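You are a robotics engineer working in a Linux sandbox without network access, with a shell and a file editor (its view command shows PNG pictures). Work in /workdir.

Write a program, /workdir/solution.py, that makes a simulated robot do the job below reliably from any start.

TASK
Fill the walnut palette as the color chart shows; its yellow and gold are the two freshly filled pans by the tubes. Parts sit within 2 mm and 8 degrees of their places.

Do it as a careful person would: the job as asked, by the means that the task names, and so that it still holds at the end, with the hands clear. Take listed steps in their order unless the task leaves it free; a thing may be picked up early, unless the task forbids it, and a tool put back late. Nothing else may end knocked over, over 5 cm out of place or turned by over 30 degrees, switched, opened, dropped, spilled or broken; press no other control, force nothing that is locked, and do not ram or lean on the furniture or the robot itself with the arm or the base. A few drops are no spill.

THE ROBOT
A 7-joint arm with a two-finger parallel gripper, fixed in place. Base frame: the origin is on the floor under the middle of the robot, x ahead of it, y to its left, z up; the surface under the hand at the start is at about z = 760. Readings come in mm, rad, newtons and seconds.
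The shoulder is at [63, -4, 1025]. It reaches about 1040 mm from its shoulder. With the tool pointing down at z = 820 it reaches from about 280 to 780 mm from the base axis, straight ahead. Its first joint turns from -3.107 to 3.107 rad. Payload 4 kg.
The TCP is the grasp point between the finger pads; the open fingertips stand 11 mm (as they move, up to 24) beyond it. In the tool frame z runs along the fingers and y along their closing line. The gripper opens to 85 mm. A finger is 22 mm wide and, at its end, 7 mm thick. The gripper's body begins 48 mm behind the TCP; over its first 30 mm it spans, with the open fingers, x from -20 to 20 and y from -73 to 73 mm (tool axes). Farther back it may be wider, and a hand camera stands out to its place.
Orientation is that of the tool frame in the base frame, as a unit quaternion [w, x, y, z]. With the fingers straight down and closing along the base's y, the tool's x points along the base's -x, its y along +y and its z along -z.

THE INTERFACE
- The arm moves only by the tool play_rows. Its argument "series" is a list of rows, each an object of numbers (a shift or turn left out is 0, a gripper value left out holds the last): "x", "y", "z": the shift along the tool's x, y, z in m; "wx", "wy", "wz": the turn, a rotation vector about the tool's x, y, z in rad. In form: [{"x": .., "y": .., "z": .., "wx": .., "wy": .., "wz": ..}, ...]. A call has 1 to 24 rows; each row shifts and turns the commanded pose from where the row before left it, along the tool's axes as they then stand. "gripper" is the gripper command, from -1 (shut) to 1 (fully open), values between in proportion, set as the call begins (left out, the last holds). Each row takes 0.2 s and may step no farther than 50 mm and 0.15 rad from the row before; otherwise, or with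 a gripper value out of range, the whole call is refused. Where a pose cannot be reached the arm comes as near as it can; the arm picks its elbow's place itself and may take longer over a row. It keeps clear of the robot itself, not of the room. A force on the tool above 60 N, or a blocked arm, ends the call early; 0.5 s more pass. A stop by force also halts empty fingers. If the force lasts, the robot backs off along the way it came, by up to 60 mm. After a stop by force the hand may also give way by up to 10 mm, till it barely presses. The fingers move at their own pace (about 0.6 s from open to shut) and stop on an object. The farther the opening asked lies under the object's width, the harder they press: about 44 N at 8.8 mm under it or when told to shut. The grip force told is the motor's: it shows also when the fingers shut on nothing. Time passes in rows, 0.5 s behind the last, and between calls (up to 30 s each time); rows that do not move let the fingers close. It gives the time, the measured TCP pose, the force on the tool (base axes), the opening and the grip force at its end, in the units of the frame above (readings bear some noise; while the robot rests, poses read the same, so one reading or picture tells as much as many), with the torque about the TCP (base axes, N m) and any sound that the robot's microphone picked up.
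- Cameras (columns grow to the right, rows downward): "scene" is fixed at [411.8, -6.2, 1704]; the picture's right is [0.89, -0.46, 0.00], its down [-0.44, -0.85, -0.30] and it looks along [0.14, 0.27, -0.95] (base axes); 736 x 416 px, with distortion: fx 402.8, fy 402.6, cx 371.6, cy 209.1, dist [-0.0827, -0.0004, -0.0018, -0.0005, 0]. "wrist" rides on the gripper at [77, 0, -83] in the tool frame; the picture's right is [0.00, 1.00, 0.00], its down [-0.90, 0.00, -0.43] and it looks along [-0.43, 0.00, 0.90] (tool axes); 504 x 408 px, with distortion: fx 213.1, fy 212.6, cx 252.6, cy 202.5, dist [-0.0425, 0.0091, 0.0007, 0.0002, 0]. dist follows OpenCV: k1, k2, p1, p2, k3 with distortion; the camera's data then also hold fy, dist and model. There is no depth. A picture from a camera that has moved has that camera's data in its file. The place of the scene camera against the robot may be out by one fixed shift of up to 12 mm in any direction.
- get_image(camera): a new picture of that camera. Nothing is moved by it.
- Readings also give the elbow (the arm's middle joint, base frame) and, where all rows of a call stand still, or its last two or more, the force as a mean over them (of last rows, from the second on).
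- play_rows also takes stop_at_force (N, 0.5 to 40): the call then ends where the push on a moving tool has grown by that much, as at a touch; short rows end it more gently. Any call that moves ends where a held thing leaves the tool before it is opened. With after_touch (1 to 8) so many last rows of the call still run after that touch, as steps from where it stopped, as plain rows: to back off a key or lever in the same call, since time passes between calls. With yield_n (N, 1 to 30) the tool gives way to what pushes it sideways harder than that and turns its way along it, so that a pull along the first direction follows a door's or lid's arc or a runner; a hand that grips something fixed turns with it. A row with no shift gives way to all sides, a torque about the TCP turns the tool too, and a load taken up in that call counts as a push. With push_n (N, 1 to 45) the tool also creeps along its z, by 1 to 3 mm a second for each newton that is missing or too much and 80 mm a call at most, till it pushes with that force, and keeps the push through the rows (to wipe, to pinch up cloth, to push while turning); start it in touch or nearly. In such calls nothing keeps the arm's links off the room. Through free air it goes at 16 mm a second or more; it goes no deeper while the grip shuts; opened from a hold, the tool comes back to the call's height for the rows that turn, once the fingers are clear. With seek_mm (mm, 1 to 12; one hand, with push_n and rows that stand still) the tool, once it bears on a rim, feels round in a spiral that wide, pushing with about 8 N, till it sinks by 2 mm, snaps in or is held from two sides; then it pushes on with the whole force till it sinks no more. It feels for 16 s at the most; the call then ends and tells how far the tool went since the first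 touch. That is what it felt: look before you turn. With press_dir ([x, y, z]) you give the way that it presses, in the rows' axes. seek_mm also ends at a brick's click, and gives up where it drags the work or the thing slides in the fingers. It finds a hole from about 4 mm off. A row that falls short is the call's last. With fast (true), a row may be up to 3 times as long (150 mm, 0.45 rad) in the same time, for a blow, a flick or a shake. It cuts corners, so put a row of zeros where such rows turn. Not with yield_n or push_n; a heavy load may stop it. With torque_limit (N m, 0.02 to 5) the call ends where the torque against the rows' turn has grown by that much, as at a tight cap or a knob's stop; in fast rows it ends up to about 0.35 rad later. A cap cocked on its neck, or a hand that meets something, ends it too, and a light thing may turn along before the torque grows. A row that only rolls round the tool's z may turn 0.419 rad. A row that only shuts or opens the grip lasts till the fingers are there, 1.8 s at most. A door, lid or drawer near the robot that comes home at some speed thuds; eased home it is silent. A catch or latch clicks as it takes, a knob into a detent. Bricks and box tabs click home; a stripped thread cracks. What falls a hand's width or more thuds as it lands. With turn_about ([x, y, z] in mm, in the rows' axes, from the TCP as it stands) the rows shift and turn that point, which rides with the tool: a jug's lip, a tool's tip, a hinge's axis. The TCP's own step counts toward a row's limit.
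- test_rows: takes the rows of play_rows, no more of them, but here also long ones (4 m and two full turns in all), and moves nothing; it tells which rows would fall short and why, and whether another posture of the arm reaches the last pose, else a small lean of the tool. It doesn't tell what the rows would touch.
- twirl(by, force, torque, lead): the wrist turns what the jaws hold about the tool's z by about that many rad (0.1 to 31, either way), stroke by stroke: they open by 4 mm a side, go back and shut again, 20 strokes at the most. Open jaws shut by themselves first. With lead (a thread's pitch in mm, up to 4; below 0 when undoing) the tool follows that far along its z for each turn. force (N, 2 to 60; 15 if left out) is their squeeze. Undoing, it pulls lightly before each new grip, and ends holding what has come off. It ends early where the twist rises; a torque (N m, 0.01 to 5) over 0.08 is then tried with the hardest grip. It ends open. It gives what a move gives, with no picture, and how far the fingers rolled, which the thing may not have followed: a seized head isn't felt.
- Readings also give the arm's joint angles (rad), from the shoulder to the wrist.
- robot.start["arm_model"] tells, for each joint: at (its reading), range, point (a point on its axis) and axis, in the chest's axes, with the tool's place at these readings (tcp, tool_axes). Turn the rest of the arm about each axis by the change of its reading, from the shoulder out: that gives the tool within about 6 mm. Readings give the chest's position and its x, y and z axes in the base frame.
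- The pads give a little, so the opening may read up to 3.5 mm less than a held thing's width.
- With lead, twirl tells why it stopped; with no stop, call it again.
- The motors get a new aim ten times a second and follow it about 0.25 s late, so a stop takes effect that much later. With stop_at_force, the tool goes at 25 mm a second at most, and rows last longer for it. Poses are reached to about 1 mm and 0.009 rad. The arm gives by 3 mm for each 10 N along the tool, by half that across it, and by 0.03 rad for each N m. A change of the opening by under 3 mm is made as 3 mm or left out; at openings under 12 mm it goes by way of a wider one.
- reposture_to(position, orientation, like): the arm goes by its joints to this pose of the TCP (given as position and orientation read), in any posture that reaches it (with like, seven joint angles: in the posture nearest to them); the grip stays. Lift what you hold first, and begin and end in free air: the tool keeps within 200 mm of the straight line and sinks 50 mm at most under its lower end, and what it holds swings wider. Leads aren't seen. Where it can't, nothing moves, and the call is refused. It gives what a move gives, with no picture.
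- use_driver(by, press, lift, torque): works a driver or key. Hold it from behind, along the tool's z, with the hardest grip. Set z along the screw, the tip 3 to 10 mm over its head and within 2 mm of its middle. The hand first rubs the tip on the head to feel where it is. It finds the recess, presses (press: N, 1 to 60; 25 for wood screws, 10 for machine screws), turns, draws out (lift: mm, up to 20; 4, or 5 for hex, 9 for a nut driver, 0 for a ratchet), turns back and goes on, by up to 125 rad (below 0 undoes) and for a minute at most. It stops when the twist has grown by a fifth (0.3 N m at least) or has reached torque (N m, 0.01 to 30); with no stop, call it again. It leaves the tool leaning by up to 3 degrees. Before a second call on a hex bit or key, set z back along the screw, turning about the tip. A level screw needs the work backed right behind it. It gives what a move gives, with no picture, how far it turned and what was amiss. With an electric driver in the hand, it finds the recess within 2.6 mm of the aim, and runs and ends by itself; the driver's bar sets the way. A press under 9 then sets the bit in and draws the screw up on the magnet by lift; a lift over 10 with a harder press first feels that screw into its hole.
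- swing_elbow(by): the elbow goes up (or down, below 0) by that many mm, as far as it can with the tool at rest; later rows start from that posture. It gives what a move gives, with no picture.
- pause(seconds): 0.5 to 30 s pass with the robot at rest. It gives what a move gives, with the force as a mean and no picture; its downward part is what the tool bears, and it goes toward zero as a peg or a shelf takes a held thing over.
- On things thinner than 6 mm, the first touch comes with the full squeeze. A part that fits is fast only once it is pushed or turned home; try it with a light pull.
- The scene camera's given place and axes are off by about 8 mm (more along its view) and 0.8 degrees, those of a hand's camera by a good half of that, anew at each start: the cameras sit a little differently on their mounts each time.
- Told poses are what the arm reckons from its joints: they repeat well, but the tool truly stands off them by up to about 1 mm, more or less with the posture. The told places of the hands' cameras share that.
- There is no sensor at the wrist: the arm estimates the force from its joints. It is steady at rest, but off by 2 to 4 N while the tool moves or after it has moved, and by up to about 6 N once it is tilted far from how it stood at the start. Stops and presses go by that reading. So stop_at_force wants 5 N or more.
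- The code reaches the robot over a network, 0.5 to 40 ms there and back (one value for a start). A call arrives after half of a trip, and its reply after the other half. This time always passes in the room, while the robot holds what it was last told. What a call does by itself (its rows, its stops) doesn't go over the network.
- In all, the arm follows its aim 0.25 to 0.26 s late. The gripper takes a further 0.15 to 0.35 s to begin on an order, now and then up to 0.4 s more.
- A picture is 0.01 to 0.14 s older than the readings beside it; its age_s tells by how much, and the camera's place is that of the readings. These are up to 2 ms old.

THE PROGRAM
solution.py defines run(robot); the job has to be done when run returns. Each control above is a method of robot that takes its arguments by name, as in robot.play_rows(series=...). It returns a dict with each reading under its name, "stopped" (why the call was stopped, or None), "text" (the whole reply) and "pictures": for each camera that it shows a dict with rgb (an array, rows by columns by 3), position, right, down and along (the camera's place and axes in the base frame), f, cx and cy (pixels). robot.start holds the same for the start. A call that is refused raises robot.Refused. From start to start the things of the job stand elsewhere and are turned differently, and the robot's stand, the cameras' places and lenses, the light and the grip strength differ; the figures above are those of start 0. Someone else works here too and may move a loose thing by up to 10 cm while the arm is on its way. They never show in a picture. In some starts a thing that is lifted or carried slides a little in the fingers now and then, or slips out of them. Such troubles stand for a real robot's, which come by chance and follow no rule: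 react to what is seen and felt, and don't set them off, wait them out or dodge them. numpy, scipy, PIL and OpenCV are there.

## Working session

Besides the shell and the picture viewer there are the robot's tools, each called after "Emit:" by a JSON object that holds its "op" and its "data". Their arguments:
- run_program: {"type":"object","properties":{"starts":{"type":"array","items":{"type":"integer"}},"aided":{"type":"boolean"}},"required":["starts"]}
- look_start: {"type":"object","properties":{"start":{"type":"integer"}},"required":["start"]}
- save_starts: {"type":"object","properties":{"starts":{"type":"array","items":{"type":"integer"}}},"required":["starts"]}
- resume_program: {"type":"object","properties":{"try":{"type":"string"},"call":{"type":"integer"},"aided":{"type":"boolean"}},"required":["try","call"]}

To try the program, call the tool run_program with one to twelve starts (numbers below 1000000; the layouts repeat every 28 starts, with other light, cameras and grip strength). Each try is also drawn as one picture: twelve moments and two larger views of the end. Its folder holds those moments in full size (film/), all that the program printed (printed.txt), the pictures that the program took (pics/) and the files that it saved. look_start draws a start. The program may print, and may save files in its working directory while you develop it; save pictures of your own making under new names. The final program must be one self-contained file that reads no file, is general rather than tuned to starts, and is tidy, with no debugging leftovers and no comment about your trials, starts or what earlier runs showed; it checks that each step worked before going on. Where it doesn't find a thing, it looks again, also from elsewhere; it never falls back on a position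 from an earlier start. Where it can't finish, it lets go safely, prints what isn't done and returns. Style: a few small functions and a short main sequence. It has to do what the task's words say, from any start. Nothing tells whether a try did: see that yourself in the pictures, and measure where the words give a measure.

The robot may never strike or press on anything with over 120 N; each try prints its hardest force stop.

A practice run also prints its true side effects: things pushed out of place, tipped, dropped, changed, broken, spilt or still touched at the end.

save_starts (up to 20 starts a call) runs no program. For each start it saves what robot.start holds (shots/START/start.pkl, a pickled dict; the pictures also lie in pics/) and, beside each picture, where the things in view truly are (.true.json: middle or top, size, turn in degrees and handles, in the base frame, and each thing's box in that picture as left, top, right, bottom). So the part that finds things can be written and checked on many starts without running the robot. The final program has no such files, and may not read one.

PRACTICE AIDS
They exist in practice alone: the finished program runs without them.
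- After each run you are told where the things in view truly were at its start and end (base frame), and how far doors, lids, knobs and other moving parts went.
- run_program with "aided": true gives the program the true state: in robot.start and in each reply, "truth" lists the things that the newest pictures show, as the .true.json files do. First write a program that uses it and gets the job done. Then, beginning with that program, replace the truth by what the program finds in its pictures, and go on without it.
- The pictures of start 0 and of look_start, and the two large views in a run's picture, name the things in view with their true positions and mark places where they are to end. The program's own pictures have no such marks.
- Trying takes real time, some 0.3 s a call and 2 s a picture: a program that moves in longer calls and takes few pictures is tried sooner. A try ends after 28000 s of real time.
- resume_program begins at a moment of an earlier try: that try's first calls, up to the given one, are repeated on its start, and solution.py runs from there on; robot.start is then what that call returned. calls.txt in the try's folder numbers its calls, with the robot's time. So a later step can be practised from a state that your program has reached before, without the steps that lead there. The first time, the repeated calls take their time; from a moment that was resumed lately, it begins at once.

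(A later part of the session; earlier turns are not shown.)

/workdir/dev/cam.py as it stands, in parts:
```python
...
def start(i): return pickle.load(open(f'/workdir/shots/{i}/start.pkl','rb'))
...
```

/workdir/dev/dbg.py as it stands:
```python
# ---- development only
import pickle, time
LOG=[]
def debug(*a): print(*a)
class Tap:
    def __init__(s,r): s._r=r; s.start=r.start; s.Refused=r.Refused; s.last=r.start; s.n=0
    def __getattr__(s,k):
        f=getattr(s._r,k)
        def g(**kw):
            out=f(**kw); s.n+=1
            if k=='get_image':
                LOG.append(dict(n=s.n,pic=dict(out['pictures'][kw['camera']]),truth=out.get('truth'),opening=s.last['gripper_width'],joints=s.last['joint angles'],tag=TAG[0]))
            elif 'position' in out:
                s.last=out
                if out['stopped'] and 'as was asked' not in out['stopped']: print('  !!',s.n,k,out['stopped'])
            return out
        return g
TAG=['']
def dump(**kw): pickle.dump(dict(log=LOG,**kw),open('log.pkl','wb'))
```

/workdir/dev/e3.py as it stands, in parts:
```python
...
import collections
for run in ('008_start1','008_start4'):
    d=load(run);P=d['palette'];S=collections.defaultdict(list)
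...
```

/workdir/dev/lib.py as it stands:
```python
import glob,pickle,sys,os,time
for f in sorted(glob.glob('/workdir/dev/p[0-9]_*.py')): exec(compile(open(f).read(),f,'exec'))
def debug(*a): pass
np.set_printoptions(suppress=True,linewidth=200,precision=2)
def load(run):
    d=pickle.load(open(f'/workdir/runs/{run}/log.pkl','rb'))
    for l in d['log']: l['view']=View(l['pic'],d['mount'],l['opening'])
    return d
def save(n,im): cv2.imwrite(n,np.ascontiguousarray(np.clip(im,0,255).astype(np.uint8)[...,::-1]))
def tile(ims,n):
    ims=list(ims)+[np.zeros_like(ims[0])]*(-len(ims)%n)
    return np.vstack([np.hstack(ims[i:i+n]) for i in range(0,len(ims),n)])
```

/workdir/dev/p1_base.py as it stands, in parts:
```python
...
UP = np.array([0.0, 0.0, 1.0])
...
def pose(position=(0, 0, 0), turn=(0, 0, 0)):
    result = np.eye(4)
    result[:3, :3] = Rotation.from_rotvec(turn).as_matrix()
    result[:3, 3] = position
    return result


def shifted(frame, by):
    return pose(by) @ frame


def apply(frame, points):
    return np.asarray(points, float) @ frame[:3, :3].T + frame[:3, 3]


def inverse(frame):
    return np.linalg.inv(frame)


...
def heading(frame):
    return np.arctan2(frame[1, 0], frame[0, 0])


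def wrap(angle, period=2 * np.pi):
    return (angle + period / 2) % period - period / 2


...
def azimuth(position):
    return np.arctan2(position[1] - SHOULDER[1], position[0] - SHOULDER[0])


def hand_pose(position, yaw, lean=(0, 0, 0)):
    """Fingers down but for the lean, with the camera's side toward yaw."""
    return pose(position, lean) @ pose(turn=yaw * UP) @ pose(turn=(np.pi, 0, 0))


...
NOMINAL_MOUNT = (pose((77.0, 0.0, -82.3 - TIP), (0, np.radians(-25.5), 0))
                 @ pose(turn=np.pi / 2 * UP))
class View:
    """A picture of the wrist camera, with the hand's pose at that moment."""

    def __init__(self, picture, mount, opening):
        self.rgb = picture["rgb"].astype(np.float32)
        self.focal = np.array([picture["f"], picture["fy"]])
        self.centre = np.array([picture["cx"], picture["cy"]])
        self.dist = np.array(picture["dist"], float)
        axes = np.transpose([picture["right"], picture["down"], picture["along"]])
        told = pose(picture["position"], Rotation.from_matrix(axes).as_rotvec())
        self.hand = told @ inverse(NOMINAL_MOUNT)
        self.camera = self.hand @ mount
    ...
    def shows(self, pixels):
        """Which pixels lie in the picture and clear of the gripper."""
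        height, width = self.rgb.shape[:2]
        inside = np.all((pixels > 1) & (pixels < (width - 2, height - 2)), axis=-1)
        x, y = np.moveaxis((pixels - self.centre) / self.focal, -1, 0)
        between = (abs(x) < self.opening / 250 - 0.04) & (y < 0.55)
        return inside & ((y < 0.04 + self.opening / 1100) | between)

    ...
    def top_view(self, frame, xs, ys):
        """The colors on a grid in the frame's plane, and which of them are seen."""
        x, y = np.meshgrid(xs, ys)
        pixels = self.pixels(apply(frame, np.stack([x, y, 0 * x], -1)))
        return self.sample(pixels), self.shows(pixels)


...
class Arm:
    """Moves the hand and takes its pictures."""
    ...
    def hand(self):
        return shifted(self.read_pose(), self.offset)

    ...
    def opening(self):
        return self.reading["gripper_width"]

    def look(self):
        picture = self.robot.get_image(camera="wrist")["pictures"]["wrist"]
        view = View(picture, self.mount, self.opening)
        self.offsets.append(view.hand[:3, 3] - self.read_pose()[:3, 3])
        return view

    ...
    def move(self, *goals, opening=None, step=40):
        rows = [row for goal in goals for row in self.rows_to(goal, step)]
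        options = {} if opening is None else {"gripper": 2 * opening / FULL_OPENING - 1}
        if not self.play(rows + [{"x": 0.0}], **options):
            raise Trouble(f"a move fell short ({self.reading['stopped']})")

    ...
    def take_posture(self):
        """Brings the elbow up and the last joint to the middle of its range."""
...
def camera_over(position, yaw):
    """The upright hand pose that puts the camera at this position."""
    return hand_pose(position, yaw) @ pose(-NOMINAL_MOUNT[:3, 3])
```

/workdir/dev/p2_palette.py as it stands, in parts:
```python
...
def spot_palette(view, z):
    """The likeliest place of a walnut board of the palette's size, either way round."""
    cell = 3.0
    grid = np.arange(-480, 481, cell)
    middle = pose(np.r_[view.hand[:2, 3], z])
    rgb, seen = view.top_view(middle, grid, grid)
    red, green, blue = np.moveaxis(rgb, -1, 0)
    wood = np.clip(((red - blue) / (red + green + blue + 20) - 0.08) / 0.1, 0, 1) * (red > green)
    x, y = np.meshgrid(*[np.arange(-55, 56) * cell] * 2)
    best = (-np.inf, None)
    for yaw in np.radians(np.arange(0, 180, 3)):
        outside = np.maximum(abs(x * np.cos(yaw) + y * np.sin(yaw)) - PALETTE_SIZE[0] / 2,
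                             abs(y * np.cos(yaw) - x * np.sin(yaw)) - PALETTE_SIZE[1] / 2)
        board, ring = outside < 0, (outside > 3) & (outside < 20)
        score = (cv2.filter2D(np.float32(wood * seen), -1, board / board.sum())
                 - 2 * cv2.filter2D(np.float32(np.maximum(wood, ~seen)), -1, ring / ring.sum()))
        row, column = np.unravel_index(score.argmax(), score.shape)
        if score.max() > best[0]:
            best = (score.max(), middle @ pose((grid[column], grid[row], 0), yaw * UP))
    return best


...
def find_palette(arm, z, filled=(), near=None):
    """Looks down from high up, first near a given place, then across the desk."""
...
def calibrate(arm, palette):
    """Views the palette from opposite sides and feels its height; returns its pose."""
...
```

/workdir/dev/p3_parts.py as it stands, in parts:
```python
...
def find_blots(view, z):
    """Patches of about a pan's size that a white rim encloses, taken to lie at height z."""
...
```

View /tmp/s.png

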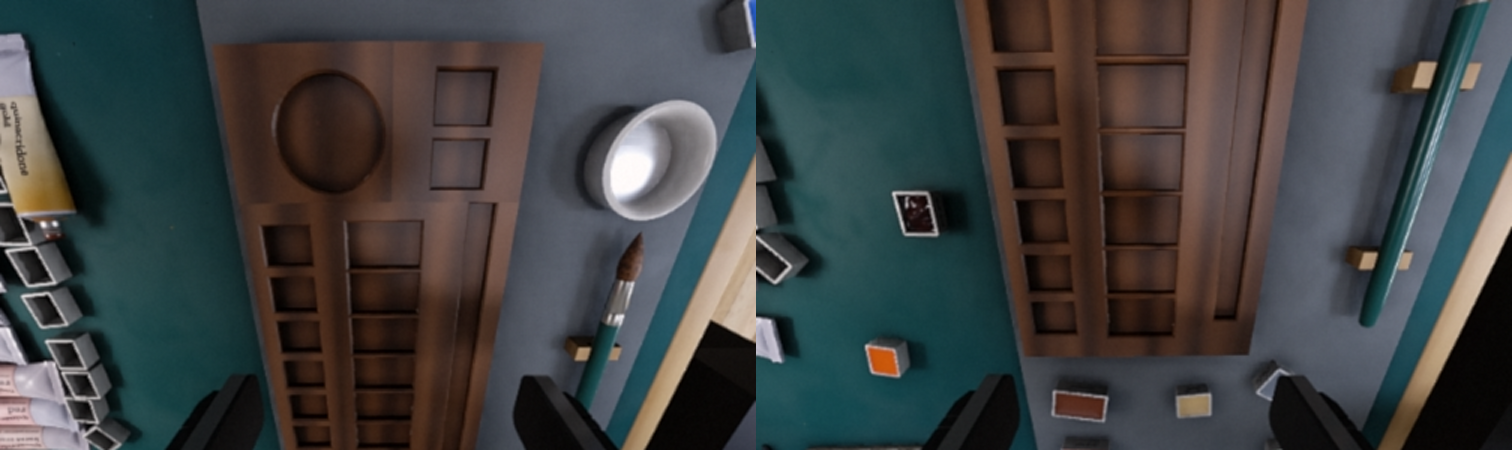

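```bash
cd /workdir/dev; cat > /tmp/a.py <<'E'
exec(open('/workdir/dev/lib.py').read())
d=load('009_start7');P=d['palette']
ims=[]
xs=np.arange(-130,150,0.2);ys=np.arange(-60,-140,-0.2)
for l in d['log']:
    if l['tag']=='cal':
        rgb,seen=l['view'].top_view(shifted(P,-5*UP),xs,ys)
        im=np.ascontiguousarray(rgb*1.5*seen[...,None])
        for x in range(-120,150,20): cv2.line(im,(int((x+130)*5),0),(int((x+130)*5),12),(255,255,0),1);cv2.putText(im,str(x),(int((x+130)*5)-10,26),0,0.4,(255,255,0),1)
        ims.append(im); print(apply(inverse(P),l['view'].camera[:3,3]))
save('/tmp/s.png',tile([ims[0],ims[1],ims[3]],1))
E
python3 /tmp/a.py; grep -rh -i 'brush' /workdir/runs/*/printed.txt | head; grep -rl -i 'brush' /workdir/shots /workdir/runs /workdir/start0 --include=*.json | head
```

```text
[ 87.82  -0.03 130.25]
[-32.17   0.19 131.15]
[ -0.7   12.37 130.94]
[-82.15  -5.37 130.62]
[ 38.4  -6.3 130.8]
```

View /tmp/s.png

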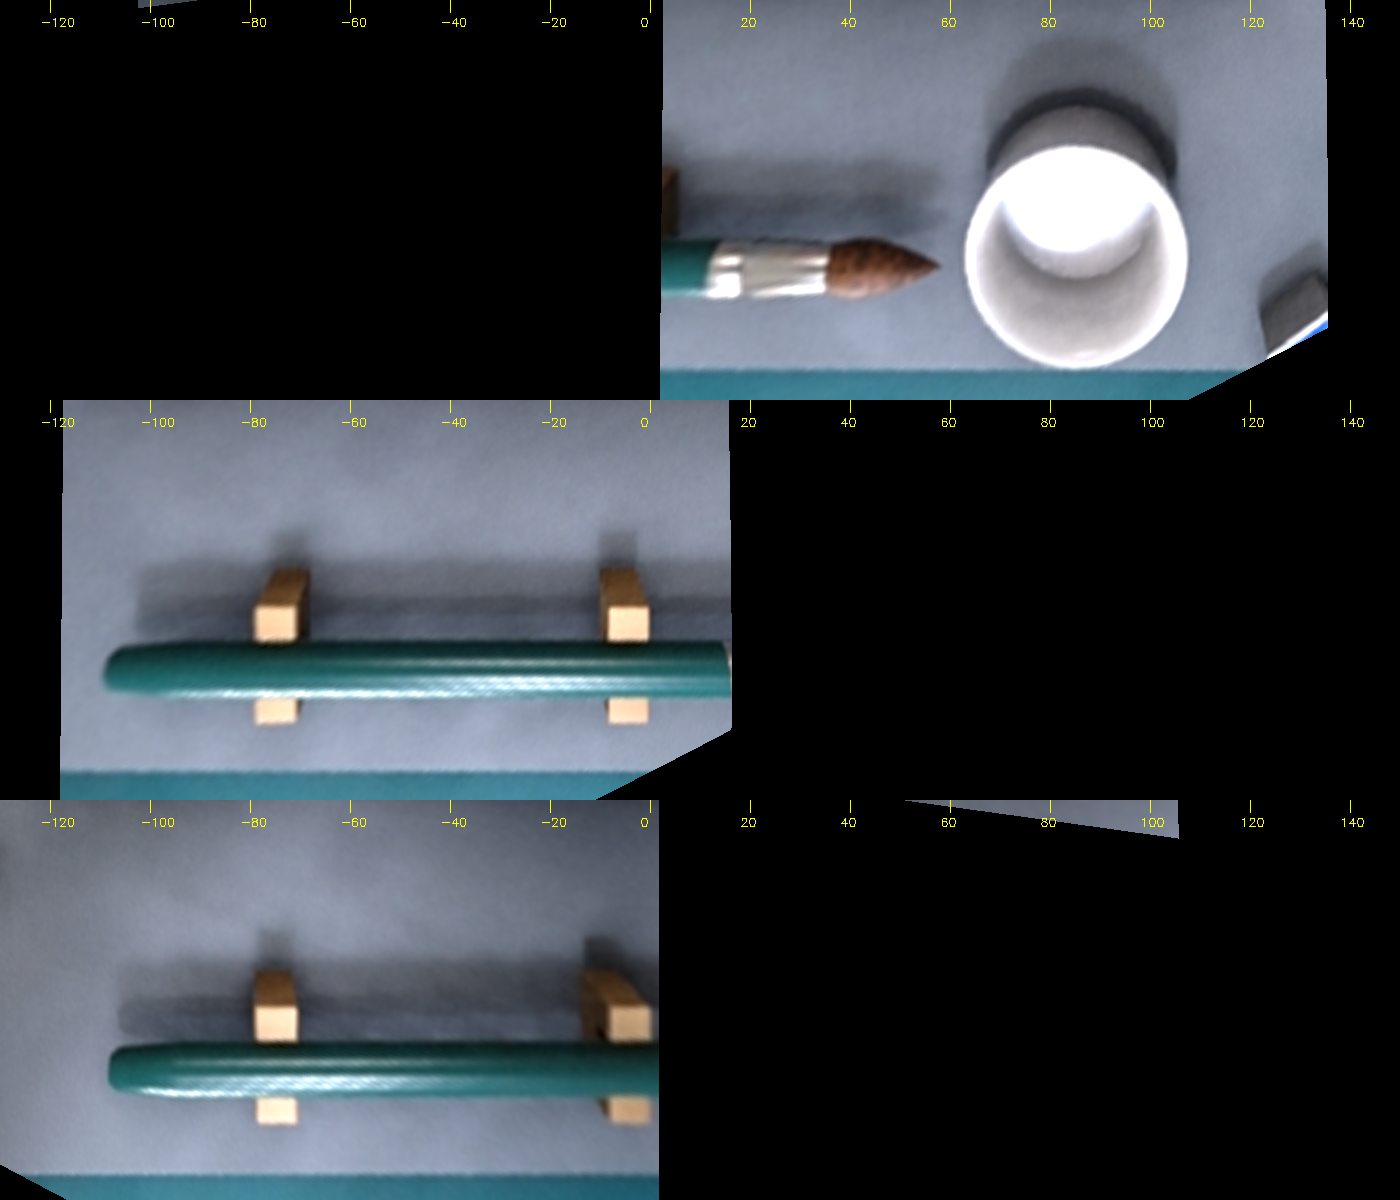

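```bash
cd /workdir/dev; cat > /tmp/a.py <<'E'
exec(open('/workdir/dev/lib.py').read())
RUNS=['009_start%d'%s for s in (2,3,7,10,15,16,18,22,23,27)]+['008_start1','008_start4']
for r in RUNS:
    d=load(r);last={}
    for l in d['log']:
        for t in l['truth'] or []:
            if t['name'] in last and np.linalg.norm(np.subtract(t['centre'],last[t['name']]['centre']))>2: print(r,l['n'],l['tag'],last[t['name']],t)
            last[t['name']]=t
E
python3 /tmp/a.py
cat > t_survey.py <<'E'
def run(robot):
    t0=time.time()
    robot=Tap(robot);arm=Arm(robot);palette=None
    try:
        arm.take_posture()
        TAG[0]='find'
        palette=find_palette(arm,782.)
        TAG[0]='cal'
        palette=calibrate(arm,palette)
        TAG[0]='survey'
        back=heading(palette)+np.pi/2
        views=[]
        for u,v in ((-220,-85),(0,-85),(220,-85),(220,35),(0,35),(-220,35),(-160,160),(0,160),(200,160)):
            arm.move(camera_over(apply(palette,(u,v,150)),back),opening=85);views.append(arm.look())
        bl=[]
        for v in views:
            for b in find_blots(v,palette[2,3]-7):
                u=apply(inverse(palette),b.centre)
                if all(np.linalg.norm(b.centre-o.centre)>12 for o in bl) and (abs(u[0])>125 or abs(u[1])>58) and u[1]<90 and v.rgb is not None: bl.append(b)
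        tr={t['name']:t for l in LOG for t in (l['truth'] or [])}
        cs=[(n,np.array(t['centre']),np.radians(t['yaw'])) for n,t in tr.items() if 'pan' in n]
        cs+=[('other',b.centre,b.yaw) for b in bl if all(np.linalg.norm(b.centre[:2]-c[:2])>14 for _,c,_ in cs)][:4]
        cs.sort(key=lambda c:apply(inverse(palette),c[1])[0])
        for n,c,y in cs:
            TAG[0]=n
            out=azimuth(c);yaw=out+wrap(y+np.pi/2-out,np.pi)
            arm.move(camera_over(np.r_[c[:2],905],yaw)@pose((25,0,0)),opening=60);arm.look()
            if n in tr and tr[n]['tilt']>0: arm.move(hand_pose(np.r_[c[:2],806],yaw));arm.look()
        print(len(cs),time.time()-t0)
    except Trouble as e: print('TROUBLE',e)
    dump(mount=arm.mount,palette=palette)
E
sed -i 's/^def debug(\*a): print(\*a)/VERBOSE=[0]\ndef debug(*a):\n    open("debug.txt","a").write(" ".join(map(str,a))+"\\n")/' dbg.py
cat p1_base.py p2_palette.py p3_parts.py dbg.py t_survey.py > ../solution.py
```

```text
(no output)
```

Emit:
{"op": "run_program", "data": {"starts": [5,6,8,9,11,12,13,14], "aided": true}}

```text
start 5: the program ran to its end; ended at 114 s after 81 calls; force stops 0; side effects: none; picture: runs/010_start5/film.png
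truly, at the start (base frame, mm): arylide yellow deep half pan middle [589.0, 452.0, 765.0], turned 13.0 degrees; quinacridone gold half pan middle [573.0, 397.0, 765.0], turned -107.0 degrees; scarlet half pan middle [752.0, 167.0, 771.0], turned -23.0 degrees; rose half pan middle [424.0, 360.0, 771.0], turned 42.0 degrees; violet half pan middle [800.0, 59.0, 771.0], turned -49.0 degrees; cobalt half pan middle [626.0, 42.0, 771.0], turned -144.0 degrees; olive half pan middle [437.0, 437.0, 771.0], turned 54.0 degrees; slate half pan middle [384.0, 268.0, 771.0], turned 116.0 degrees; lemon whole pan middle [745.0, 38.0, 771.0], turned 48.0 degrees; orange whole pan middle [469.0, 405.0, 771.0], turned 42.0 degrees; crimson whole pan middle [682.0, 102.0, 771.0], turned 48.0 degrees; prussian whole pan middle [370.0, 421.0, 769.0], turned 66.0 degrees; turquoise whole pan middle [667.0, 23.0, 771.0], turned 37.0 degrees; emerald whole pan middle [377.0, 313.0, 771.0], turned 51.0 degrees; chestnut whole pan middle [501.0, 373.0, 771.0], turned 36.0 degrees; black whole pan middle [713.0, 70.0, 771.0], turned 54.0 degrees
truly, at the end (base frame, mm): arylide yellow deep half pan middle [589.0, 452.0, 765.0], turned 13.0 degrees; quinacridone gold half pan middle [573.0, 397.0, 765.0], turned -107.0 degrees; scarlet half pan middle [752.0, 167.0, 771.0], turned -23.0 degrees; rose half pan middle [424.0, 360.0, 771.0], turned 42.0 degrees; violet half pan middle [800.0, 59.0, 771.0], turned -49.0 degrees; cobalt half pan middle [626.0, 42.0, 771.0], turned -144.0 degrees; olive half pan middle [437.0, 437.0, 771.0], turned 54.0 degrees; slate half pan middle [384.0, 268.0, 771.0], turned 116.0 degrees; lemon whole pan middle [745.0, 38.0, 771.0], turned 48.0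 degrees; orange whole pan middle [469.0, 405.0, 771.0], turned 42.0 degrees; crimson whole pan middle [682.0, 102.0, 771.0], turned 48.0 degrees; prussian whole pan middle [370.0, 421.0, 769.0], turned 66.0 degrees; turquoise whole pan middle [667.0, 23.0, 771.0], turned 37.0 degrees; emerald whole pan middle [377.0, 313.0, 771.0], turned 51.0 degrees; chestnut whole pan middle [501.0, 373.0, 771.0], turned 36.0 degrees; black whole pan middle [713.0, 70.0, 771.0], turned 54.0 degrees
20 182.18964290618896

start 6: the program ran to its end; ended at 59 s after 23 calls; force stops 0; side effects: none; picture: runs/010_start6/film.png
truly, at the start (base frame, mm): arylide yellow deep half pan middle [596.0, 66.0, 765.0], turned -36.0 degrees; quinacridone gold half pan middle [598.0, 10.0, 765.0], turned 12.0 degrees; scarlet half pan middle [462.0, -222.0, 771.0], turned -170.0 degrees; rose half pan middle [429.0, 164.0, 771.0], turned 80.0 degrees; violet half pan middle [468.0, -300.0, 771.0], turned -2.0 degrees; cobalt half pan middle [338.0, -210.0, 771.0], turned -2.0 degrees; olive half pan middle [483.0, 236.0, 769.0], turned 143.0 degrees; slate half pan middle [338.0, 110.0, 771.0], turned 2.0 degrees; lemon whole pan middle [379.0, -307.0, 771.0], turned -138.0 degrees; orange whole pan middle [511.0, 174.0, 769.0], turned 24.0 degrees; crimson whole pan middle [404.0, -210.0, 771.0], turned 3.0 degrees; prussian whole pan middle [436.0, 239.0, 769.0], turned 38.0 degrees; turquoise whole pan middle [345.0, -244.0, 771.0], turned 18.0 degrees; emerald whole pan middle [300.0, 159.0, 771.0], turned 96.0 degrees; chestnut whole pan middle [468.0, 110.0, 771.0], turned -9.0 degrees; black whole pan middle [404.0, -255.0, 771.0], turned 9.0 degrees
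truly, at the end (base frame, mm): arylide yellow deep half pan middle [596.0, 66.0, 765.0], turned -36.0 degrees; quinacridone gold half pan middle [598.0, 10.0, 765.0], turned 12.0 degrees; scarlet half pan middle [462.0, -222.0, 771.0], turned -170.0 degrees; rose half pan middle [429.0, 164.0, 771.0], turned 80.0 degrees; violet half pan middle [468.0, -300.0, 771.0], turned -2.0 degrees; cobalt half pan middle [338.0, -210.0, 771.0], turned -2.0 degrees; olive half pan middle [483.0, 236.0, 769.0], turned 143.0 degrees; slate half pan middle [338.0, 110.0, 771.0], turned 2.0 degrees; lemon whole pan middle [379.0, -307.0, 771.0], turned -138.0 degrees; orange whole pan middle [511.0, 174.0, 769.0], turned 24.0 degrees; crimson whole pan middle [404.0, -210.0, 771.0], turned 3.0 degrees; prussian whole pan middle [436.0, 239.0, 769.0], turned 38.0 degrees; turquoise whole pan middle [345.0, -244.0, 771.0], turned 18.0 degrees; emerald whole pan middle [300.0, 159.0, 771.0], turned 96.0 degrees; chestnut whole pan middle [468.0, 110.0, 771.0], turned -9.0 degrees; black whole pan middle [404.0, -255.0, 771.0], turned 9.0 degrees
TROUBLE a move fell short (None)

start 8: the program ran to its end; ended at 113 s after 81 calls; force stops 0; side effects: none; picture: runs/010_start8/film.png
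truly, at the start (base frame, mm): arylide yellow deep half pan middle [583.0, 405.0, 765.0], turned 45.0 degrees; quinacridone gold half pan middle [548.0, 476.0, 765.0], turned -15.0 degrees; scarlet half pan middle [656.0, 218.0, 771.0], turned 46.0 degrees; rose half pan middle [353.0, 431.0, 771.0], turned 42.0 degrees; violet half pan middle [696.0, 150.0, 771.0], turned -46.0 degrees; cobalt half pan middle [502.0, 108.0, 768.0], turned 157.0 degrees; olive half pan middle [366.0, 508.0, 771.0], turned 54.0 degrees; slate half pan middle [305.0, 320.0, 771.0], turned 68.0 degrees; lemon whole pan middle [684.0, 66.0, 769.0], turned -121.0 degrees; orange whole pan middle [398.0, 476.0, 771.0], turned 42.0 degrees; crimson whole pan middle [607.0, 188.0, 771.0], turned -132.0 degrees; prussian whole pan middle [315.0, 492.0, 771.0], turned -14.0 degrees; turquoise whole pan middle [596.0, 94.0, 771.0], turned 37.0 degrees; emerald whole pan middle [255.0, 370.0, 771.0], turned -64.0 degrees; chestnut whole pan middle [430.0, 444.0, 771.0], turned 36.0 degrees; black whole pan middle [643.0, 141.0, 771.0], turned 54.0 degrees
truly, at the end (base frame, mm): arylide yellow deep half pan middle [583.0, 405.0, 765.0], turned 45.0 degrees; quinacridone gold half pan middle [548.0, 476.0, 765.0], turned -15.0 degrees; scarlet half pan middle [656.0, 218.0, 771.0], turned 46.0 degrees; rose half pan middle [353.0, 431.0, 771.0], turned 42.0 degrees; violet half pan middle [696.0, 150.0, 771.0], turned -46.0 degrees; cobalt half pan middle [502.0, 107.0, 768.0], turned 158.0 degrees; olive half pan middle [366.0, 508.0, 771.0], turned 54.0 degrees; slate half pan middle [305.0, 320.0, 771.0], turned 68.0 degrees; lemon whole pan middle [684.0, 66.0, 769.0], turned -121.0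 degrees; orange whole pan middle [398.0, 476.0, 771.0], turned 42.0 degrees; crimson whole pan middle [607.0, 188.0, 771.0], turned -132.0 degrees; prussian whole pan middle [315.0, 492.0, 771.0], turned -14.0 degrees; turquoise whole pan middle [596.0, 94.0, 771.0], turned 37.0 degrees; emerald whole pan middle [255.0, 370.0, 771.0], turned -64.0 degrees; chestnut whole pan middle [430.0, 444.0, 771.0], turned 36.0 degrees; black whole pan middle [643.0, 141.0, 771.0], turned 54.0 degrees
20 170.5675401687622

start 9: the program ran to its end; ended at 111 s after 82 calls; force stops 0; side effects: none; picture: runs/010_start9/film.png
truly, at the start (base frame, mm): arylide yellow deep half pan middle [455.0, 385.0, 765.0], turned 49.0 degrees; quinacridone gold half pan middle [354.0, 504.0, 765.0], turned 115.0 degrees; scarlet half pan middle [515.0, 218.0, 771.0], turned 46.0 degrees; rose half pan middle [211.0, 431.0, 771.0], turned 42.0 degrees; violet half pan middle [605.0, 165.0, 771.0], turned -171.0 degrees; cobalt half pan middle [423.0, 126.0, 771.0], turned 43.0 degrees; olive half pan middle [272.0, 522.0, 768.0], turned -33.0 degrees; slate half pan middle [200.0, 333.0, 771.0], turned 17.0 degrees; lemon whole pan middle [508.0, 69.0, 771.0], turned -111.0 degrees; orange whole pan middle [241.0, 460.0, 771.0], turned -134.0 degrees; crimson whole pan middle [469.0, 173.0, 771.0], turned 48.0 degrees; prussian whole pan middle [140.0, 454.0, 771.0], turned -165.0 degrees; turquoise whole pan middle [455.0, 94.0, 771.0], turned 37.0 degrees; emerald whole pan middle [143.0, 359.0, 771.0], turned -41.0 degrees; chestnut whole pan middle [288.0, 444.0, 771.0], turned 36.0 degrees; black whole pan middle [501.0, 141.0, 771.0], turned 54.0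 degrees
truly, at the end (base frame, mm): arylide yellow deep half pan middle [455.0, 385.0, 765.0], turned 49.0 degrees; quinacridone gold half pan middle [354.0, 504.0, 765.0], turned 115.0 degrees; scarlet half pan middle [515.0, 218.0, 771.0], turned 46.0 degrees; rose half pan middle [211.0, 431.0, 771.0], turned 42.0 degrees; violet half pan middle [605.0, 165.0, 771.0], turned -171.0 degrees; cobalt half pan middle [423.0, 126.0, 771.0], turned 43.0 degrees; olive half pan middle [272.0, 522.0, 768.0], turned -33.0 degrees; slate half pan middle [200.0, 333.0, 771.0], turned 17.0 degrees; lemon whole pan middle [508.0, 69.0, 771.0], turned -111.0 degrees; orange whole pan middle [241.0, 460.0, 771.0], turned -134.0 degrees; crimson whole pan middle [469.0, 173.0, 771.0], turned 48.0 degrees; prussian whole pan middle [140.0, 454.0, 771.0], turned -165.0 degrees; turquoise whole pan middle [455.0, 94.0, 771.0], turned 37.0 degrees; emerald whole pan middle [143.0, 359.0, 771.0], turned -41.0 degrees; chestnut whole pan middle [288.0, 444.0, 771.0], turned 36.0 degrees; black whole pan middle [501.0, 141.0, 771.0], turned 54.0 degrees
20 184.72855973243713

start 11: the program ran to its end; ended at 118 s after 85 calls; force stops 0; side effects: none; picture: runs/010_start11/film.png
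truly, at the start (base frame, mm): arylide yellow deep half pan middle [453.0, 373.0, 765.0], turned -113.0 degrees; quinacridone gold half pan middle [524.0, 306.0, 765.0], turned 132.0 degrees; scarlet half pan middle [585.0, 147.0, 771.0], turned 46.0 degrees; rose half pan middle [282.0, 360.0, 771.0], turned 42.0 degrees; violet half pan middle [646.0, 64.0, 771.0], turned 100.0 degrees; cobalt half pan middle [494.0, 55.0, 771.0], turned 43.0 degrees; olive half pan middle [307.0, 458.0, 771.0], turned -85.0 degrees; slate half pan middle [233.0, 257.0, 771.0], turned 60.0 degrees; lemon whole pan middle [595.0, 13.0, 771.0], turned 16.0 degrees; orange whole pan middle [356.0, 434.0, 769.0], turned 57.0 degrees; crimson whole pan middle [551.0, 117.0, 771.0], turned -53.0 degrees; prussian whole pan middle [230.0, 408.0, 771.0], turned -136.0 degrees; turquoise whole pan middle [542.0, 33.0, 771.0], turned -116.0 degrees; emerald whole pan middle [220.0, 333.0, 771.0], turned 135.0 degrees; chestnut whole pan middle [349.0, 362.0, 771.0], turned -165.0 degrees; black whole pan middle [572.0, 70.0, 771.0], turned 54.0 degrees
truly, at the end (base frame, mm): arylide yellow deep half pan middle [453.0, 373.0, 765.0], turned -113.0 degrees; scarlet half pan middle [585.0, 147.0, 771.0], turned 46.0 degrees; violet half pan middle [646.0, 64.0, 771.0], turned 100.0 degrees; cobalt half pan middle [494.0, 55.0, 771.0], turned 43.0 degrees; olive half pan middle [307.0, 458.0, 771.0], turned -85.0 degrees; slate half pan middle [233.0, 257.0, 771.0], turned 60.0 degrees; lemon whole pan middle [595.0, 13.0, 771.0], turned 16.0 degrees; orange whole pan middle [356.0, 434.0, 769.0], turned 57.0 degrees; crimson whole pan middle [551.0, 117.0, 771.0], turned -53.0 degrees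; turquoise whole pan middle [542.0, 33.0, 771.0], turned -116.0 degrees; black whole pan middle [572.0, 70.0, 771.0], turned 54.0 degrees; mint half pan middle [617.0, 116.0, 771.0], turned 50.0 degrees; porcelain well dish middle [435.0, 103.0, 775.0], turned -45.0 degrees; pocket brush middle [352.0, 176.0, 777.0], turned 45.0 degrees; stirring probe middle [699.0, 105.0, 763.0], turned 133.0 degrees; palette tin middle [742.0, 149.0, 767.0], turned -45.0 degrees
20 178.81241822242737

start 12: the program ran to its end; ended at 99 s after 79 calls; force stops 0; side effects: none; picture: runs/010_start12/film.png
truly, at the start (base frame, mm): arylide yellow deep half pan middle [564.0, 417.0, 765.0], turned -128.0 degrees; quinacridone gold half pan middle [628.0, 430.0, 765.0], turned 57.0 degrees; scarlet half pan middle [691.0, 183.0, 771.0], turned 46.0 degrees; rose half pan middle [388.0, 395.0, 771.0], turned 42.0 degrees; violet half pan middle [755.0, 119.0, 771.0], turned 43.0 degrees; cobalt half pan middle [584.0, 35.0, 770.0], turned -174.0 degrees; olive half pan middle [402.0, 496.0, 771.0], turned 3.0 degrees; slate half pan middle [349.0, 303.0, 771.0], turned -21.0 degrees; lemon whole pan middle [736.0, 65.0, 771.0], turned -74.0 degrees; orange whole pan middle [433.0, 441.0, 771.0], turned 42.0 degrees; crimson whole pan middle [646.0, 137.0, 771.0], turned 48.0 degrees; prussian whole pan middle [322.0, 429.0, 771.0], turned -6.0 degrees; turquoise whole pan middle [631.0, 59.0, 771.0], turned 37.0 degrees; emerald whole pan middle [341.0, 349.0, 771.0], turned 51.0 degrees; chestnut whole pan middle [465.0, 409.0, 771.0], turned 36.0 degrees; black whole pan middle [678.0, 106.0, 771.0], turned 54.0 degrees
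truly, at the end (base frame, mm): arylide yellow deep half pan middle [564.0, 417.0, 765.0], turned -128.0 degrees; quinacridone gold half pan middle [628.0, 430.0, 765.0], turned 57.0 degrees; scarlet half pan middle [691.0, 183.0, 771.0], turned 46.0 degrees; rose half pan middle [388.0, 395.0, 771.0], turned 42.0 degrees; violet half pan middle [755.0, 119.0, 771.0], turned 43.0 degrees; cobalt half pan middle [584.0, 35.0, 770.0], turned -174.0 degrees; olive half pan middle [402.0, 496.0, 771.0], turned 3.0 degrees; slate half pan middle [349.0, 303.0, 771.0], turned -21.0 degrees; lemon whole pan middle [736.0, 65.0, 771.0], turned -74.0 degrees; orange whole pan middle [433.0, 441.0, 771.0], turned 42.0 degrees; crimson whole pan middle [646.0, 137.0, 771.0], turned 48.0 degrees; prussian whole pan middle [322.0, 429.0, 771.0], turned -6.0 degrees; turquoise whole pan middle [631.0, 59.0, 771.0], turned 37.0 degrees; emerald whole pan middle [341.0, 349.0, 771.0], turned 51.0 degrees; chestnut whole pan middle [465.0, 409.0, 771.0], turned 36.0 degrees; black whole pan middle [678.0, 106.0, 771.0], turned 54.0 degrees
20 156.34968638420105

start 13: the program ran to its end; ended at 122 s after 85 calls; force stops 0; side effects: none; picture: runs/010_start13/film.png
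truly, at the start (base frame, mm): arylide yellow deep half pan middle [512.0, 418.0, 765.0], turned 25.0 degrees; quinacridone gold half pan middle [535.0, 324.0, 765.0], turned 26.0 degrees; scarlet half pan middle [621.0, 112.0, 771.0], turned 46.0 degrees; rose half pan middle [288.0, 293.0, 771.0], turned -125.0 degrees; violet half pan middle [712.0, 19.0, 765.0], turned 41.0 degrees; cobalt half pan middle [467.0, 1.0, 768.0], turned 144.0 degrees; olive half pan middle [317.0, 386.0, 771.0], turned -123.0 degrees; slate half pan middle [303.0, 246.0, 771.0], turned 47.0 degrees; lemon whole pan middle [622.0, -30.0, 771.0], turned -118.0 degrees; orange whole pan middle [370.0, 401.0, 771.0], turned -48.0 degrees; crimson whole pan middle [576.0, 67.0, 771.0], turned 48.0 degrees; prussian whole pan middle [258.0, 323.0, 771.0], turned -48.0 degrees; turquoise whole pan middle [561.0, -12.0, 771.0], turned 37.0 degrees; emerald whole pan middle [238.0, 279.0, 771.0], turned -113.0 degrees; chestnut whole pan middle [394.0, 338.0, 771.0], turned 36.0 degrees; black whole pan middle [607.0, 35.0, 771.0], turned 54.0 degrees
truly, at the end (base frame, mm): arylide yellow deep half pan middle [512.0, 418.0, 765.0], turned 25.0 degrees; quinacridone gold half pan middle [535.0, 324.0, 765.0], turned 26.0 degrees; scarlet half pan middle [621.0, 112.0, 771.0], turned 46.0 degrees; rose half pan middle [288.0, 293.0, 771.0], turned -125.0 degrees; violet half pan middle [712.0, 19.0, 765.0], turned 41.0 degrees; cobalt half pan middle [467.0, 1.0, 768.0], turned 144.0 degrees; olive half pan middle [317.0, 386.0, 771.0], turned -123.0 degrees; slate half pan middle [303.0, 246.0, 771.0], turned 47.0 degrees; lemon whole pan middle [622.0, -30.0, 771.0], turned -118.0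 degrees; orange whole pan middle [370.0, 401.0, 771.0], turned -48.0 degrees; crimson whole pan middle [576.0, 67.0, 771.0], turned 48.0 degrees; prussian whole pan middle [258.0, 323.0, 771.0], turned -48.0 degrees; turquoise whole pan middle [561.0, -12.0, 771.0], turned 37.0 degrees; emerald whole pan middle [238.0, 279.0, 771.0], turned -113.0 degrees; chestnut whole pan middle [394.0, 338.0, 771.0], turned 36.0 degrees; black whole pan middle [607.0, 35.0, 771.0], turned 54.0 degrees
21 192.91271305084229

start 14: the program ran to its end; ended at 118 s after 85 calls; force stops 0; side effects: none; picture: runs/010_start14/film.png
truly, at the start (base frame, mm): arylide yellow deep half pan middle [415.0, 596.0, 765.0], turned 27.0 degrees; quinacridone gold half pan middle [522.0, 536.0, 765.0], turned 57.0 degrees; scarlet half pan middle [585.0, 289.0, 771.0], turned 46.0 degrees; rose half pan middle [282.0, 501.0, 771.0], turned 42.0 degrees; violet half pan middle [669.0, 261.0, 768.0], turned 141.0 degrees; cobalt half pan middle [493.0, 197.0, 771.0], turned 43.0 degrees; olive half pan middle [295.0, 579.0, 771.0], turned 54.0 degrees; slate half pan middle [254.0, 422.0, 771.0], turned -42.0 degrees; lemon whole pan middle [628.0, 190.0, 771.0], turned -16.0 degrees; orange whole pan middle [372.0, 564.0, 769.0], turned -93.0 degrees; crimson whole pan middle [540.0, 243.0, 771.0], turned 48.0 degrees; prussian whole pan middle [198.0, 536.0, 769.0], turned -151.0 degrees; turquoise whole pan middle [486.0, 141.0, 771.0], turned -84.0 degrees; emerald whole pan middle [206.0, 461.0, 771.0], turned -4.0 degrees; chestnut whole pan middle [382.0, 516.0, 771.0], turned -130.0 degrees; black whole pan middle [572.0, 212.0, 771.0], turned 54.0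 degrees
truly, at the end (base frame, mm): arylide yellow deep half pan middle [415.0, 596.0, 765.0], turned 27.0 degrees; quinacridone gold half pan middle [522.0, 536.0, 765.0], turned 57.0 degrees; scarlet half pan middle [585.0, 289.0, 771.0], turned 46.0 degrees; rose half pan middle [282.0, 501.0, 771.0], turned 42.0 degrees; violet half pan middle [669.0, 261.0, 768.0], turned 142.0 degrees; cobalt half pan middle [493.0, 197.0, 771.0], turned 43.0 degrees; olive half pan middle [295.0, 579.0, 771.0], turned 54.0 degrees; slate half pan middle [254.0, 422.0, 771.0], turned -42.0 degrees; lemon whole pan middle [628.0, 190.0, 771.0], turned -16.0 degrees; orange whole pan middle [372.0, 564.0, 769.0], turned -93.0 degrees; crimson whole pan middle [540.0, 243.0, 771.0], turned 48.0 degrees; prussian whole pan middle [198.0, 536.0, 769.0], turned -151.0 degrees; turquoise whole pan middle [486.0, 141.0, 771.0], turned -84.0 degrees; emerald whole pan middle [206.0, 461.0, 771.0], turned -4.0 degrees; chestnut whole pan middle [382.0, 516.0, 771.0], turned -130.0 degrees; black whole pan middle [572.0, 212.0, 771.0], turned 54.0 degrees
20 171.32016825675964
```

```bash
cd /workdir/dev; tail -3 ../runs/010_start6/calls.txt | cut -c1-900; cat > /tmp/a.py <<'E'
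exec(open('/workdir/dev/lib.py').read())
d=load('010_start6');P=d['palette']
print(P[:3,3],np.degrees(heading(P)))
for l in d['log']: print(l['tag'],l['view'].hand[:3,3],l['joints'])
print(camera_over(apply(P,(0,-85,150)),heading(P)+np.pi/2)[:3,3])
d=load('010_start11')
print({t['name']:(t['centre'],t['size'],t['yaw'],t['tilt'],t['foot_top_z']) for l in d['log'] for t in (l['truth'] or []) if 'pan' not in t['name']})
E
python3 /tmp/a.py
```

```text
21 51.1 s get_image
22 57.9 s play_rows
23 59.5 s play_rowsTraceback (most recent call last):
  File "/tmp/a.py", line 3, in <module>
    print(P[:3,3],np.degrees(heading(P)))
          ~^^^^^^
TypeError: 'NoneType' object is not subscriptable
```

View /workdir/runs/010_start6/film.png

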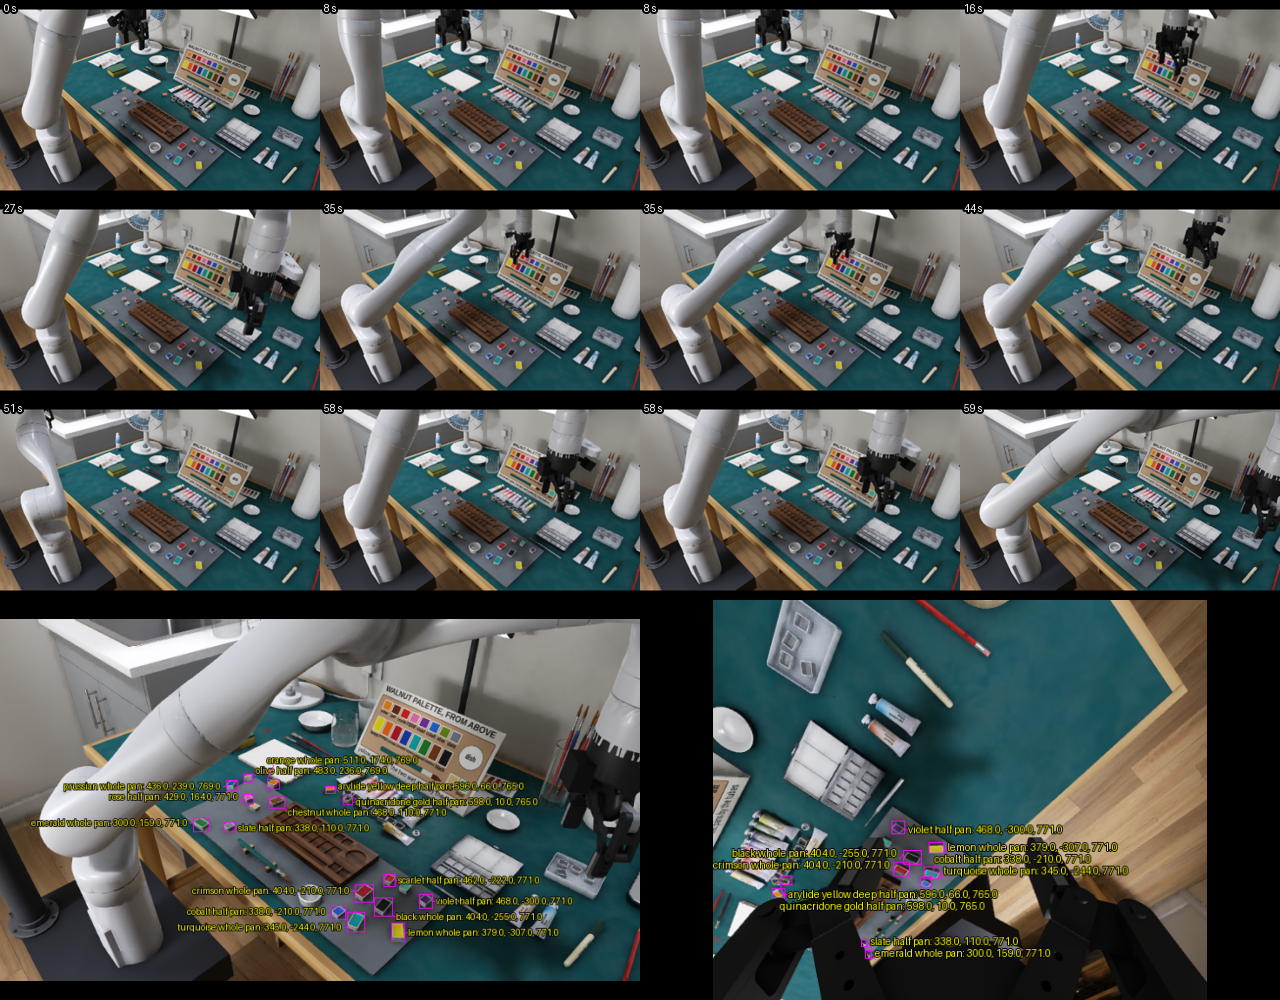

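```bash
cd /workdir/dev; cat ../runs/010_start6/debug.txt; cat > /tmp/a.py <<'E'
exec(open('/workdir/dev/lib.py').read())
d=load('010_start6')
for l in d['log']: 
    s,g=spot_palette(l['view'],782.);print(l['tag'],l['view'].hand[:3,3],s,g[:2,3])
save('/tmp/s.png',tile([l['view'].rgb for l in d['log'][:3]],3))
d=load('010_start11')
print({t['name']:(t['centre'],t['size'],t['yaw'],t['tilt'],t['foot_top_z']) for l in d['log'] for t in (l['truth'] or []) if 'pan' not in t['name']})
E
python3 /tmp/a.py; grep palette ../runs/010*/debug.txt | cut -c1-200
```

```text
palette 0.25854063 [(np.float64(0.37579617834394907), 314), (np.float64(0.35668789808917195), 314)]
find [ 571.57  107.17 1005.65] 0.10498837 [493.57  17.17]
find [ 449.21  349.64 1005.72] 0.046947077 [611.21 208.64]
find [ 550.23 -180.05 1006.26] 0.18661389 [ 445.23 -114.05]
find [ 239.89  491.75 1005.63] 0.17289172 [215.89 275.75]
find [ 394.48 -400.7  1006.13] 0.030427128 [ 271.48 -196.7 ]
find [ 689.34  132.4  1005.06] 0.25854063 [791.34  33.4 ]
find [790.72  14.15 885.47] 0.059702247 [856.72  68.15]
find [ 538.46  429.75 1006.18] 0.040892772 [679.46 303.75]
find [ 663.48 -220.62 1006.81] 0.14388782 [ 447.48 -115.62]
find [ 283.41  604.59 1006.29] 0.16441892 [244.41 364.59]
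{}
../runs/010_start11/debug.txt:palette 0.23459032 [(np.float64(0.4080267558528428), 299), (np.float64(0.45819397993311034), 299)]
../runs/010_start11/debug.txt:palette 0.74141794 [(np.float64(0.5764331210191083), 314), (np.float64(0.9076433121019108), 314)]
../runs/010_start12/debug.txt:palette 0.88684756 [(np.float64(0.5605095541401274), 314), (np.float64(0.8853503184713376), 314)]
../runs/010_start13/debug.txt:palette 0.46203735 [(np.float64(0.5318471337579618), 314), (np.float64(0.89171974522293), 314)]
../runs/010_start14/debug.txt:palette 0.4421107 [(np.float64(0.49836065573770494), 305), (np.float64(0.9311475409836065), 305)]
../runs/010_start5/debug.txt:palette 0.9213297 [(np.float64(0.5477707006369427), 314), (np.float64(0.9044585987261147), 314)]
../runs/010_start6/debug.txt:palette 0.25854063 [(np.float64(0.37579617834394907), 314), (np.float64(0.35668789808917195), 314)]
../runs/010_start8/debug.txt:palette 0.84438884 [(np.float64(0.5955414012738853), 314), (np.float64(0.9076433121019108), 314)]
../runs/010_start9/debug.txt:palette 0.46901065 [(np.float64(0.5127388535031847), 314), (np.float64(0.9426751592356688), 314)]
```

View /tmp/s.png

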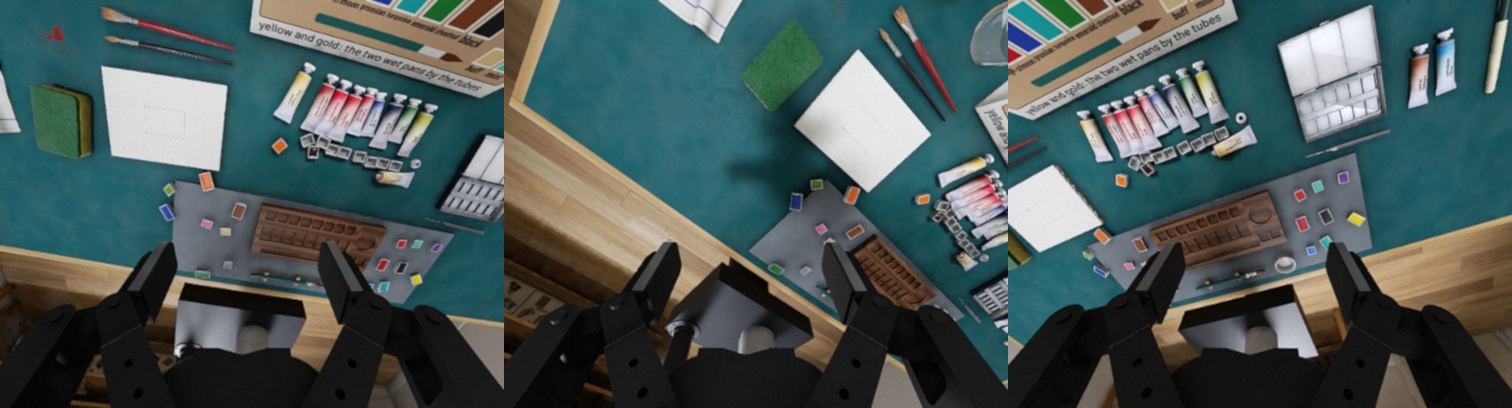

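```bash
cd /workdir/dev; python3 - <<'E'
s=open('p1_base.py').read()
s=s.replace('''    """A picture of the wrist camera, with the hand's pose at that moment."""

    def __init__(self, picture, mount, opening):''','''    """A picture; one of the wrist camera comes with that camera's mount and the grip's opening."""

    def __init__(self, picture, mount=NOMINAL_MOUNT, opening=None):''')
s=s.replace('''        x, y = np.moveaxis((pixels - self.centre) / self.focal, -1, 0)
        between''','''        if self.opening is None:
            return inside
        x, y = np.moveaxis((pixels - self.centre) / self.focal, -1, 0)
        between''')
open('p1_base.py','w').write(s)
s=open('p2_palette.py').read()
s=s.replace('''    grid = np.arange(-480, 481, cell)
    middle = pose(np.r_[view.hand[:2, 3], z])''','''    grid = np.arange(-540, 541, cell)
    middle = pose((480, 100, z))''')
s=s.replace("np.maximum(wood, ~seen)","np.where(seen, wood, 0.3)")
open('p2_palette.py','w').write(s)
E
cat > /tmp/a.py <<'E'
exec(open('/workdir/dev/lib.py').read())
import json
for s in range(28):
    st=pickle.load(open(f'/workdir/shots/{s}/start.pkl','rb'))
    t0=time.time();sc,g=spot_palette(View(st['pictures']['scene']),782.)
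    tr=json.load(open(f'/workdir/shots/{s}/pics/000_scene.true.json'))
    th=[v for k,v in tr.items() if isinstance(v,list)][0]
    m=np.mean([t['centre'] for t in th],axis=0)
    print(s,round(sc,2),g[:2,3],round(np.degrees(heading(g))),(g[:2,3]-m[:2]).round(),round(time.time()-t0,1))
E
python3 /tmp/a.py
```

```text
0 0.93 [510. 292.] 135 [  3. -19.] 0.6
1 0.96 [504. 331.] 135 [ 34. -15.] 0.7
2 0.95 [528. 166.] 135 [27. -5.] 0.6
3 0.37 [135. 328.] 135 [-253.   -1.] 0.6
4 0.83 [606. 319.] 135 [34. 10.] 0.7
5 0.88 [603. 235.] 135 [ 34. -10.] 0.7
6 0.89 [420. -50.] 90 [-15. -20.] 0.7
7 0.92 [ 444. -212.] 90 [ 16. -31.] 0.7
8 0.91 [522. 304.] 135 [26. -1.] 0.7
9 0.82 [384. 304.] 135 [23. -1.] 0.7
10 0.87 [414. -95.] 90 [-13.  -5.] 0.7
11 0.96 [444. 238.] 135 [10.  1.] 0.7
12 0.9 [543. 256.] 135 [  5. -17.] 0.7
13 0.81 [474. 184.] 132 [ 13. -16.] 0.6
14 0.73 [462. 373.] 132 [ 31. -17.] 0.6
15 0.88 [ 408. -155.] 90 [-18. -17.] 0.6
16 0.85 [ 441. -149.] 90 [19. -6.] 0.6
17 0.98 [522. 238.] 135 [20. -1.] 0.6
18 0.83 [ 456. -200.] 90 [ 30. -16.] 0.6
19 0.93 [435. -86.] 90 [14. -1.] 0.6
20 0.95 [525. 301.] 135 [27. -2.] 0.6
21 0.89 [525. 160.] 135 [28. -3.] 0.6
22 0.96 [432. -89.] 90 [ 8. -3.] 0.6
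23 0.56 [435. 238.] 132 [-1. -0.] 0.6
24 0.84 [561. 283.] 135 [29. 16.] 0.6
25 0.24 [750. 448.] 132 [317. 223.] 0.6
26 0.85 [411. 340.] 132 [13. -4.] 0.6
27 0.76 [381. 301.] 135 [ 10. -12.] 0.6
```

```bash
cd /workdir/dev; cat > /tmp/a.py <<'E'
exec(open('/workdir/dev/lib.py').read())
RUNS=['010_start%d'%s for s in (5,8,9,11,12,13,14)]
rows=[]
for r in RUNS:
    d=load(r);P=d['palette'];tr={t['name']:t for l in d['log'] for t in (l['truth'] or []) if 'pan' in t['name']}
    bl=[b for l in d['log'] if l['tag']=='survey' for b in find_blots(l['view'],P[2,3]-7)]
    s=''
    for n,t in tr.items():
        c=sum(np.linalg.norm(b.centre[:2]-t['centre'][:2])<10 for b in bl)
        s+=f"{n.split()[0][:4]}:{c} "
    print(r,len(bl),s)
    ims=[]
    for l in d['log']:
        if l['tag'] in ('find','cal','survey') or l['view'].hand[2,3]>803: continue
        v=l['view'];c=apply(v.hand,(52,0,0));c[2]=776
        ims.append(v.top_view(pose(c,heading(v.hand)*UP),np.arange(-18,18,0.5),np.arange(-24,24,0.5))[0])
    rows.append(np.hstack((ims+[ims[0]*0]*21)[:21]))
save('/tmp/s.png',np.vstack(rows))
d=load('010_start13');save('/tmp/t.png',tile([l['view'].rgb[:260] for l in d['log'] if l['tag']=='survey'],3))
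E
python3 /tmp/a.py
```

```text
010_start5 79 aryl:2 quin:2 scar:2 rose:2 viol:1 coba:2 oliv:1 slat:3 lemo:2 oran:2 crim:2 prus:1 turq:2 emer:2 ches:3 blac:1 
010_start8 76 aryl:2 quin:2 scar:3 rose:3 viol:2 coba:2 oliv:1 slat:2 lemo:1 oran:2 crim:3 prus:1 turq:2 emer:2 ches:3 blac:2 
010_start9 78 aryl:3 quin:2 scar:3 rose:2 viol:1 coba:2 oliv:2 slat:2 lemo:2 oran:2 crim:3 prus:1 turq:2 emer:2 ches:3 blac:3 
010_start11 86 aryl:2 quin:3 scar:2 rose:2 viol:1 coba:2 oliv:1 slat:1 lemo:2 oran:2 crim:3 prus:1 turq:2 emer:2 ches:3 blac:2 
010_start12 70 aryl:2 quin:2 scar:3 rose:2 viol:2 coba:1 oliv:1 slat:2 lemo:1 oran:2 crim:3 prus:1 turq:2 emer:2 ches:3 blac:2 
010_start13 89 aryl:2 quin:2 scar:3 rose:2 viol:1 coba:2 oliv:1 slat:2 lemo:2 oran:1 crim:3 prus:2 turq:2 emer:2 ches:3 blac:3 buff:4 
010_start14 78 aryl:2 quin:2 scar:3 rose:3 viol:2 coba:2 oliv:1 slat:3 lemo:1 oran:3 crim:3 prus:1 turq:3 emer:2 ches:3 blac:2 
```

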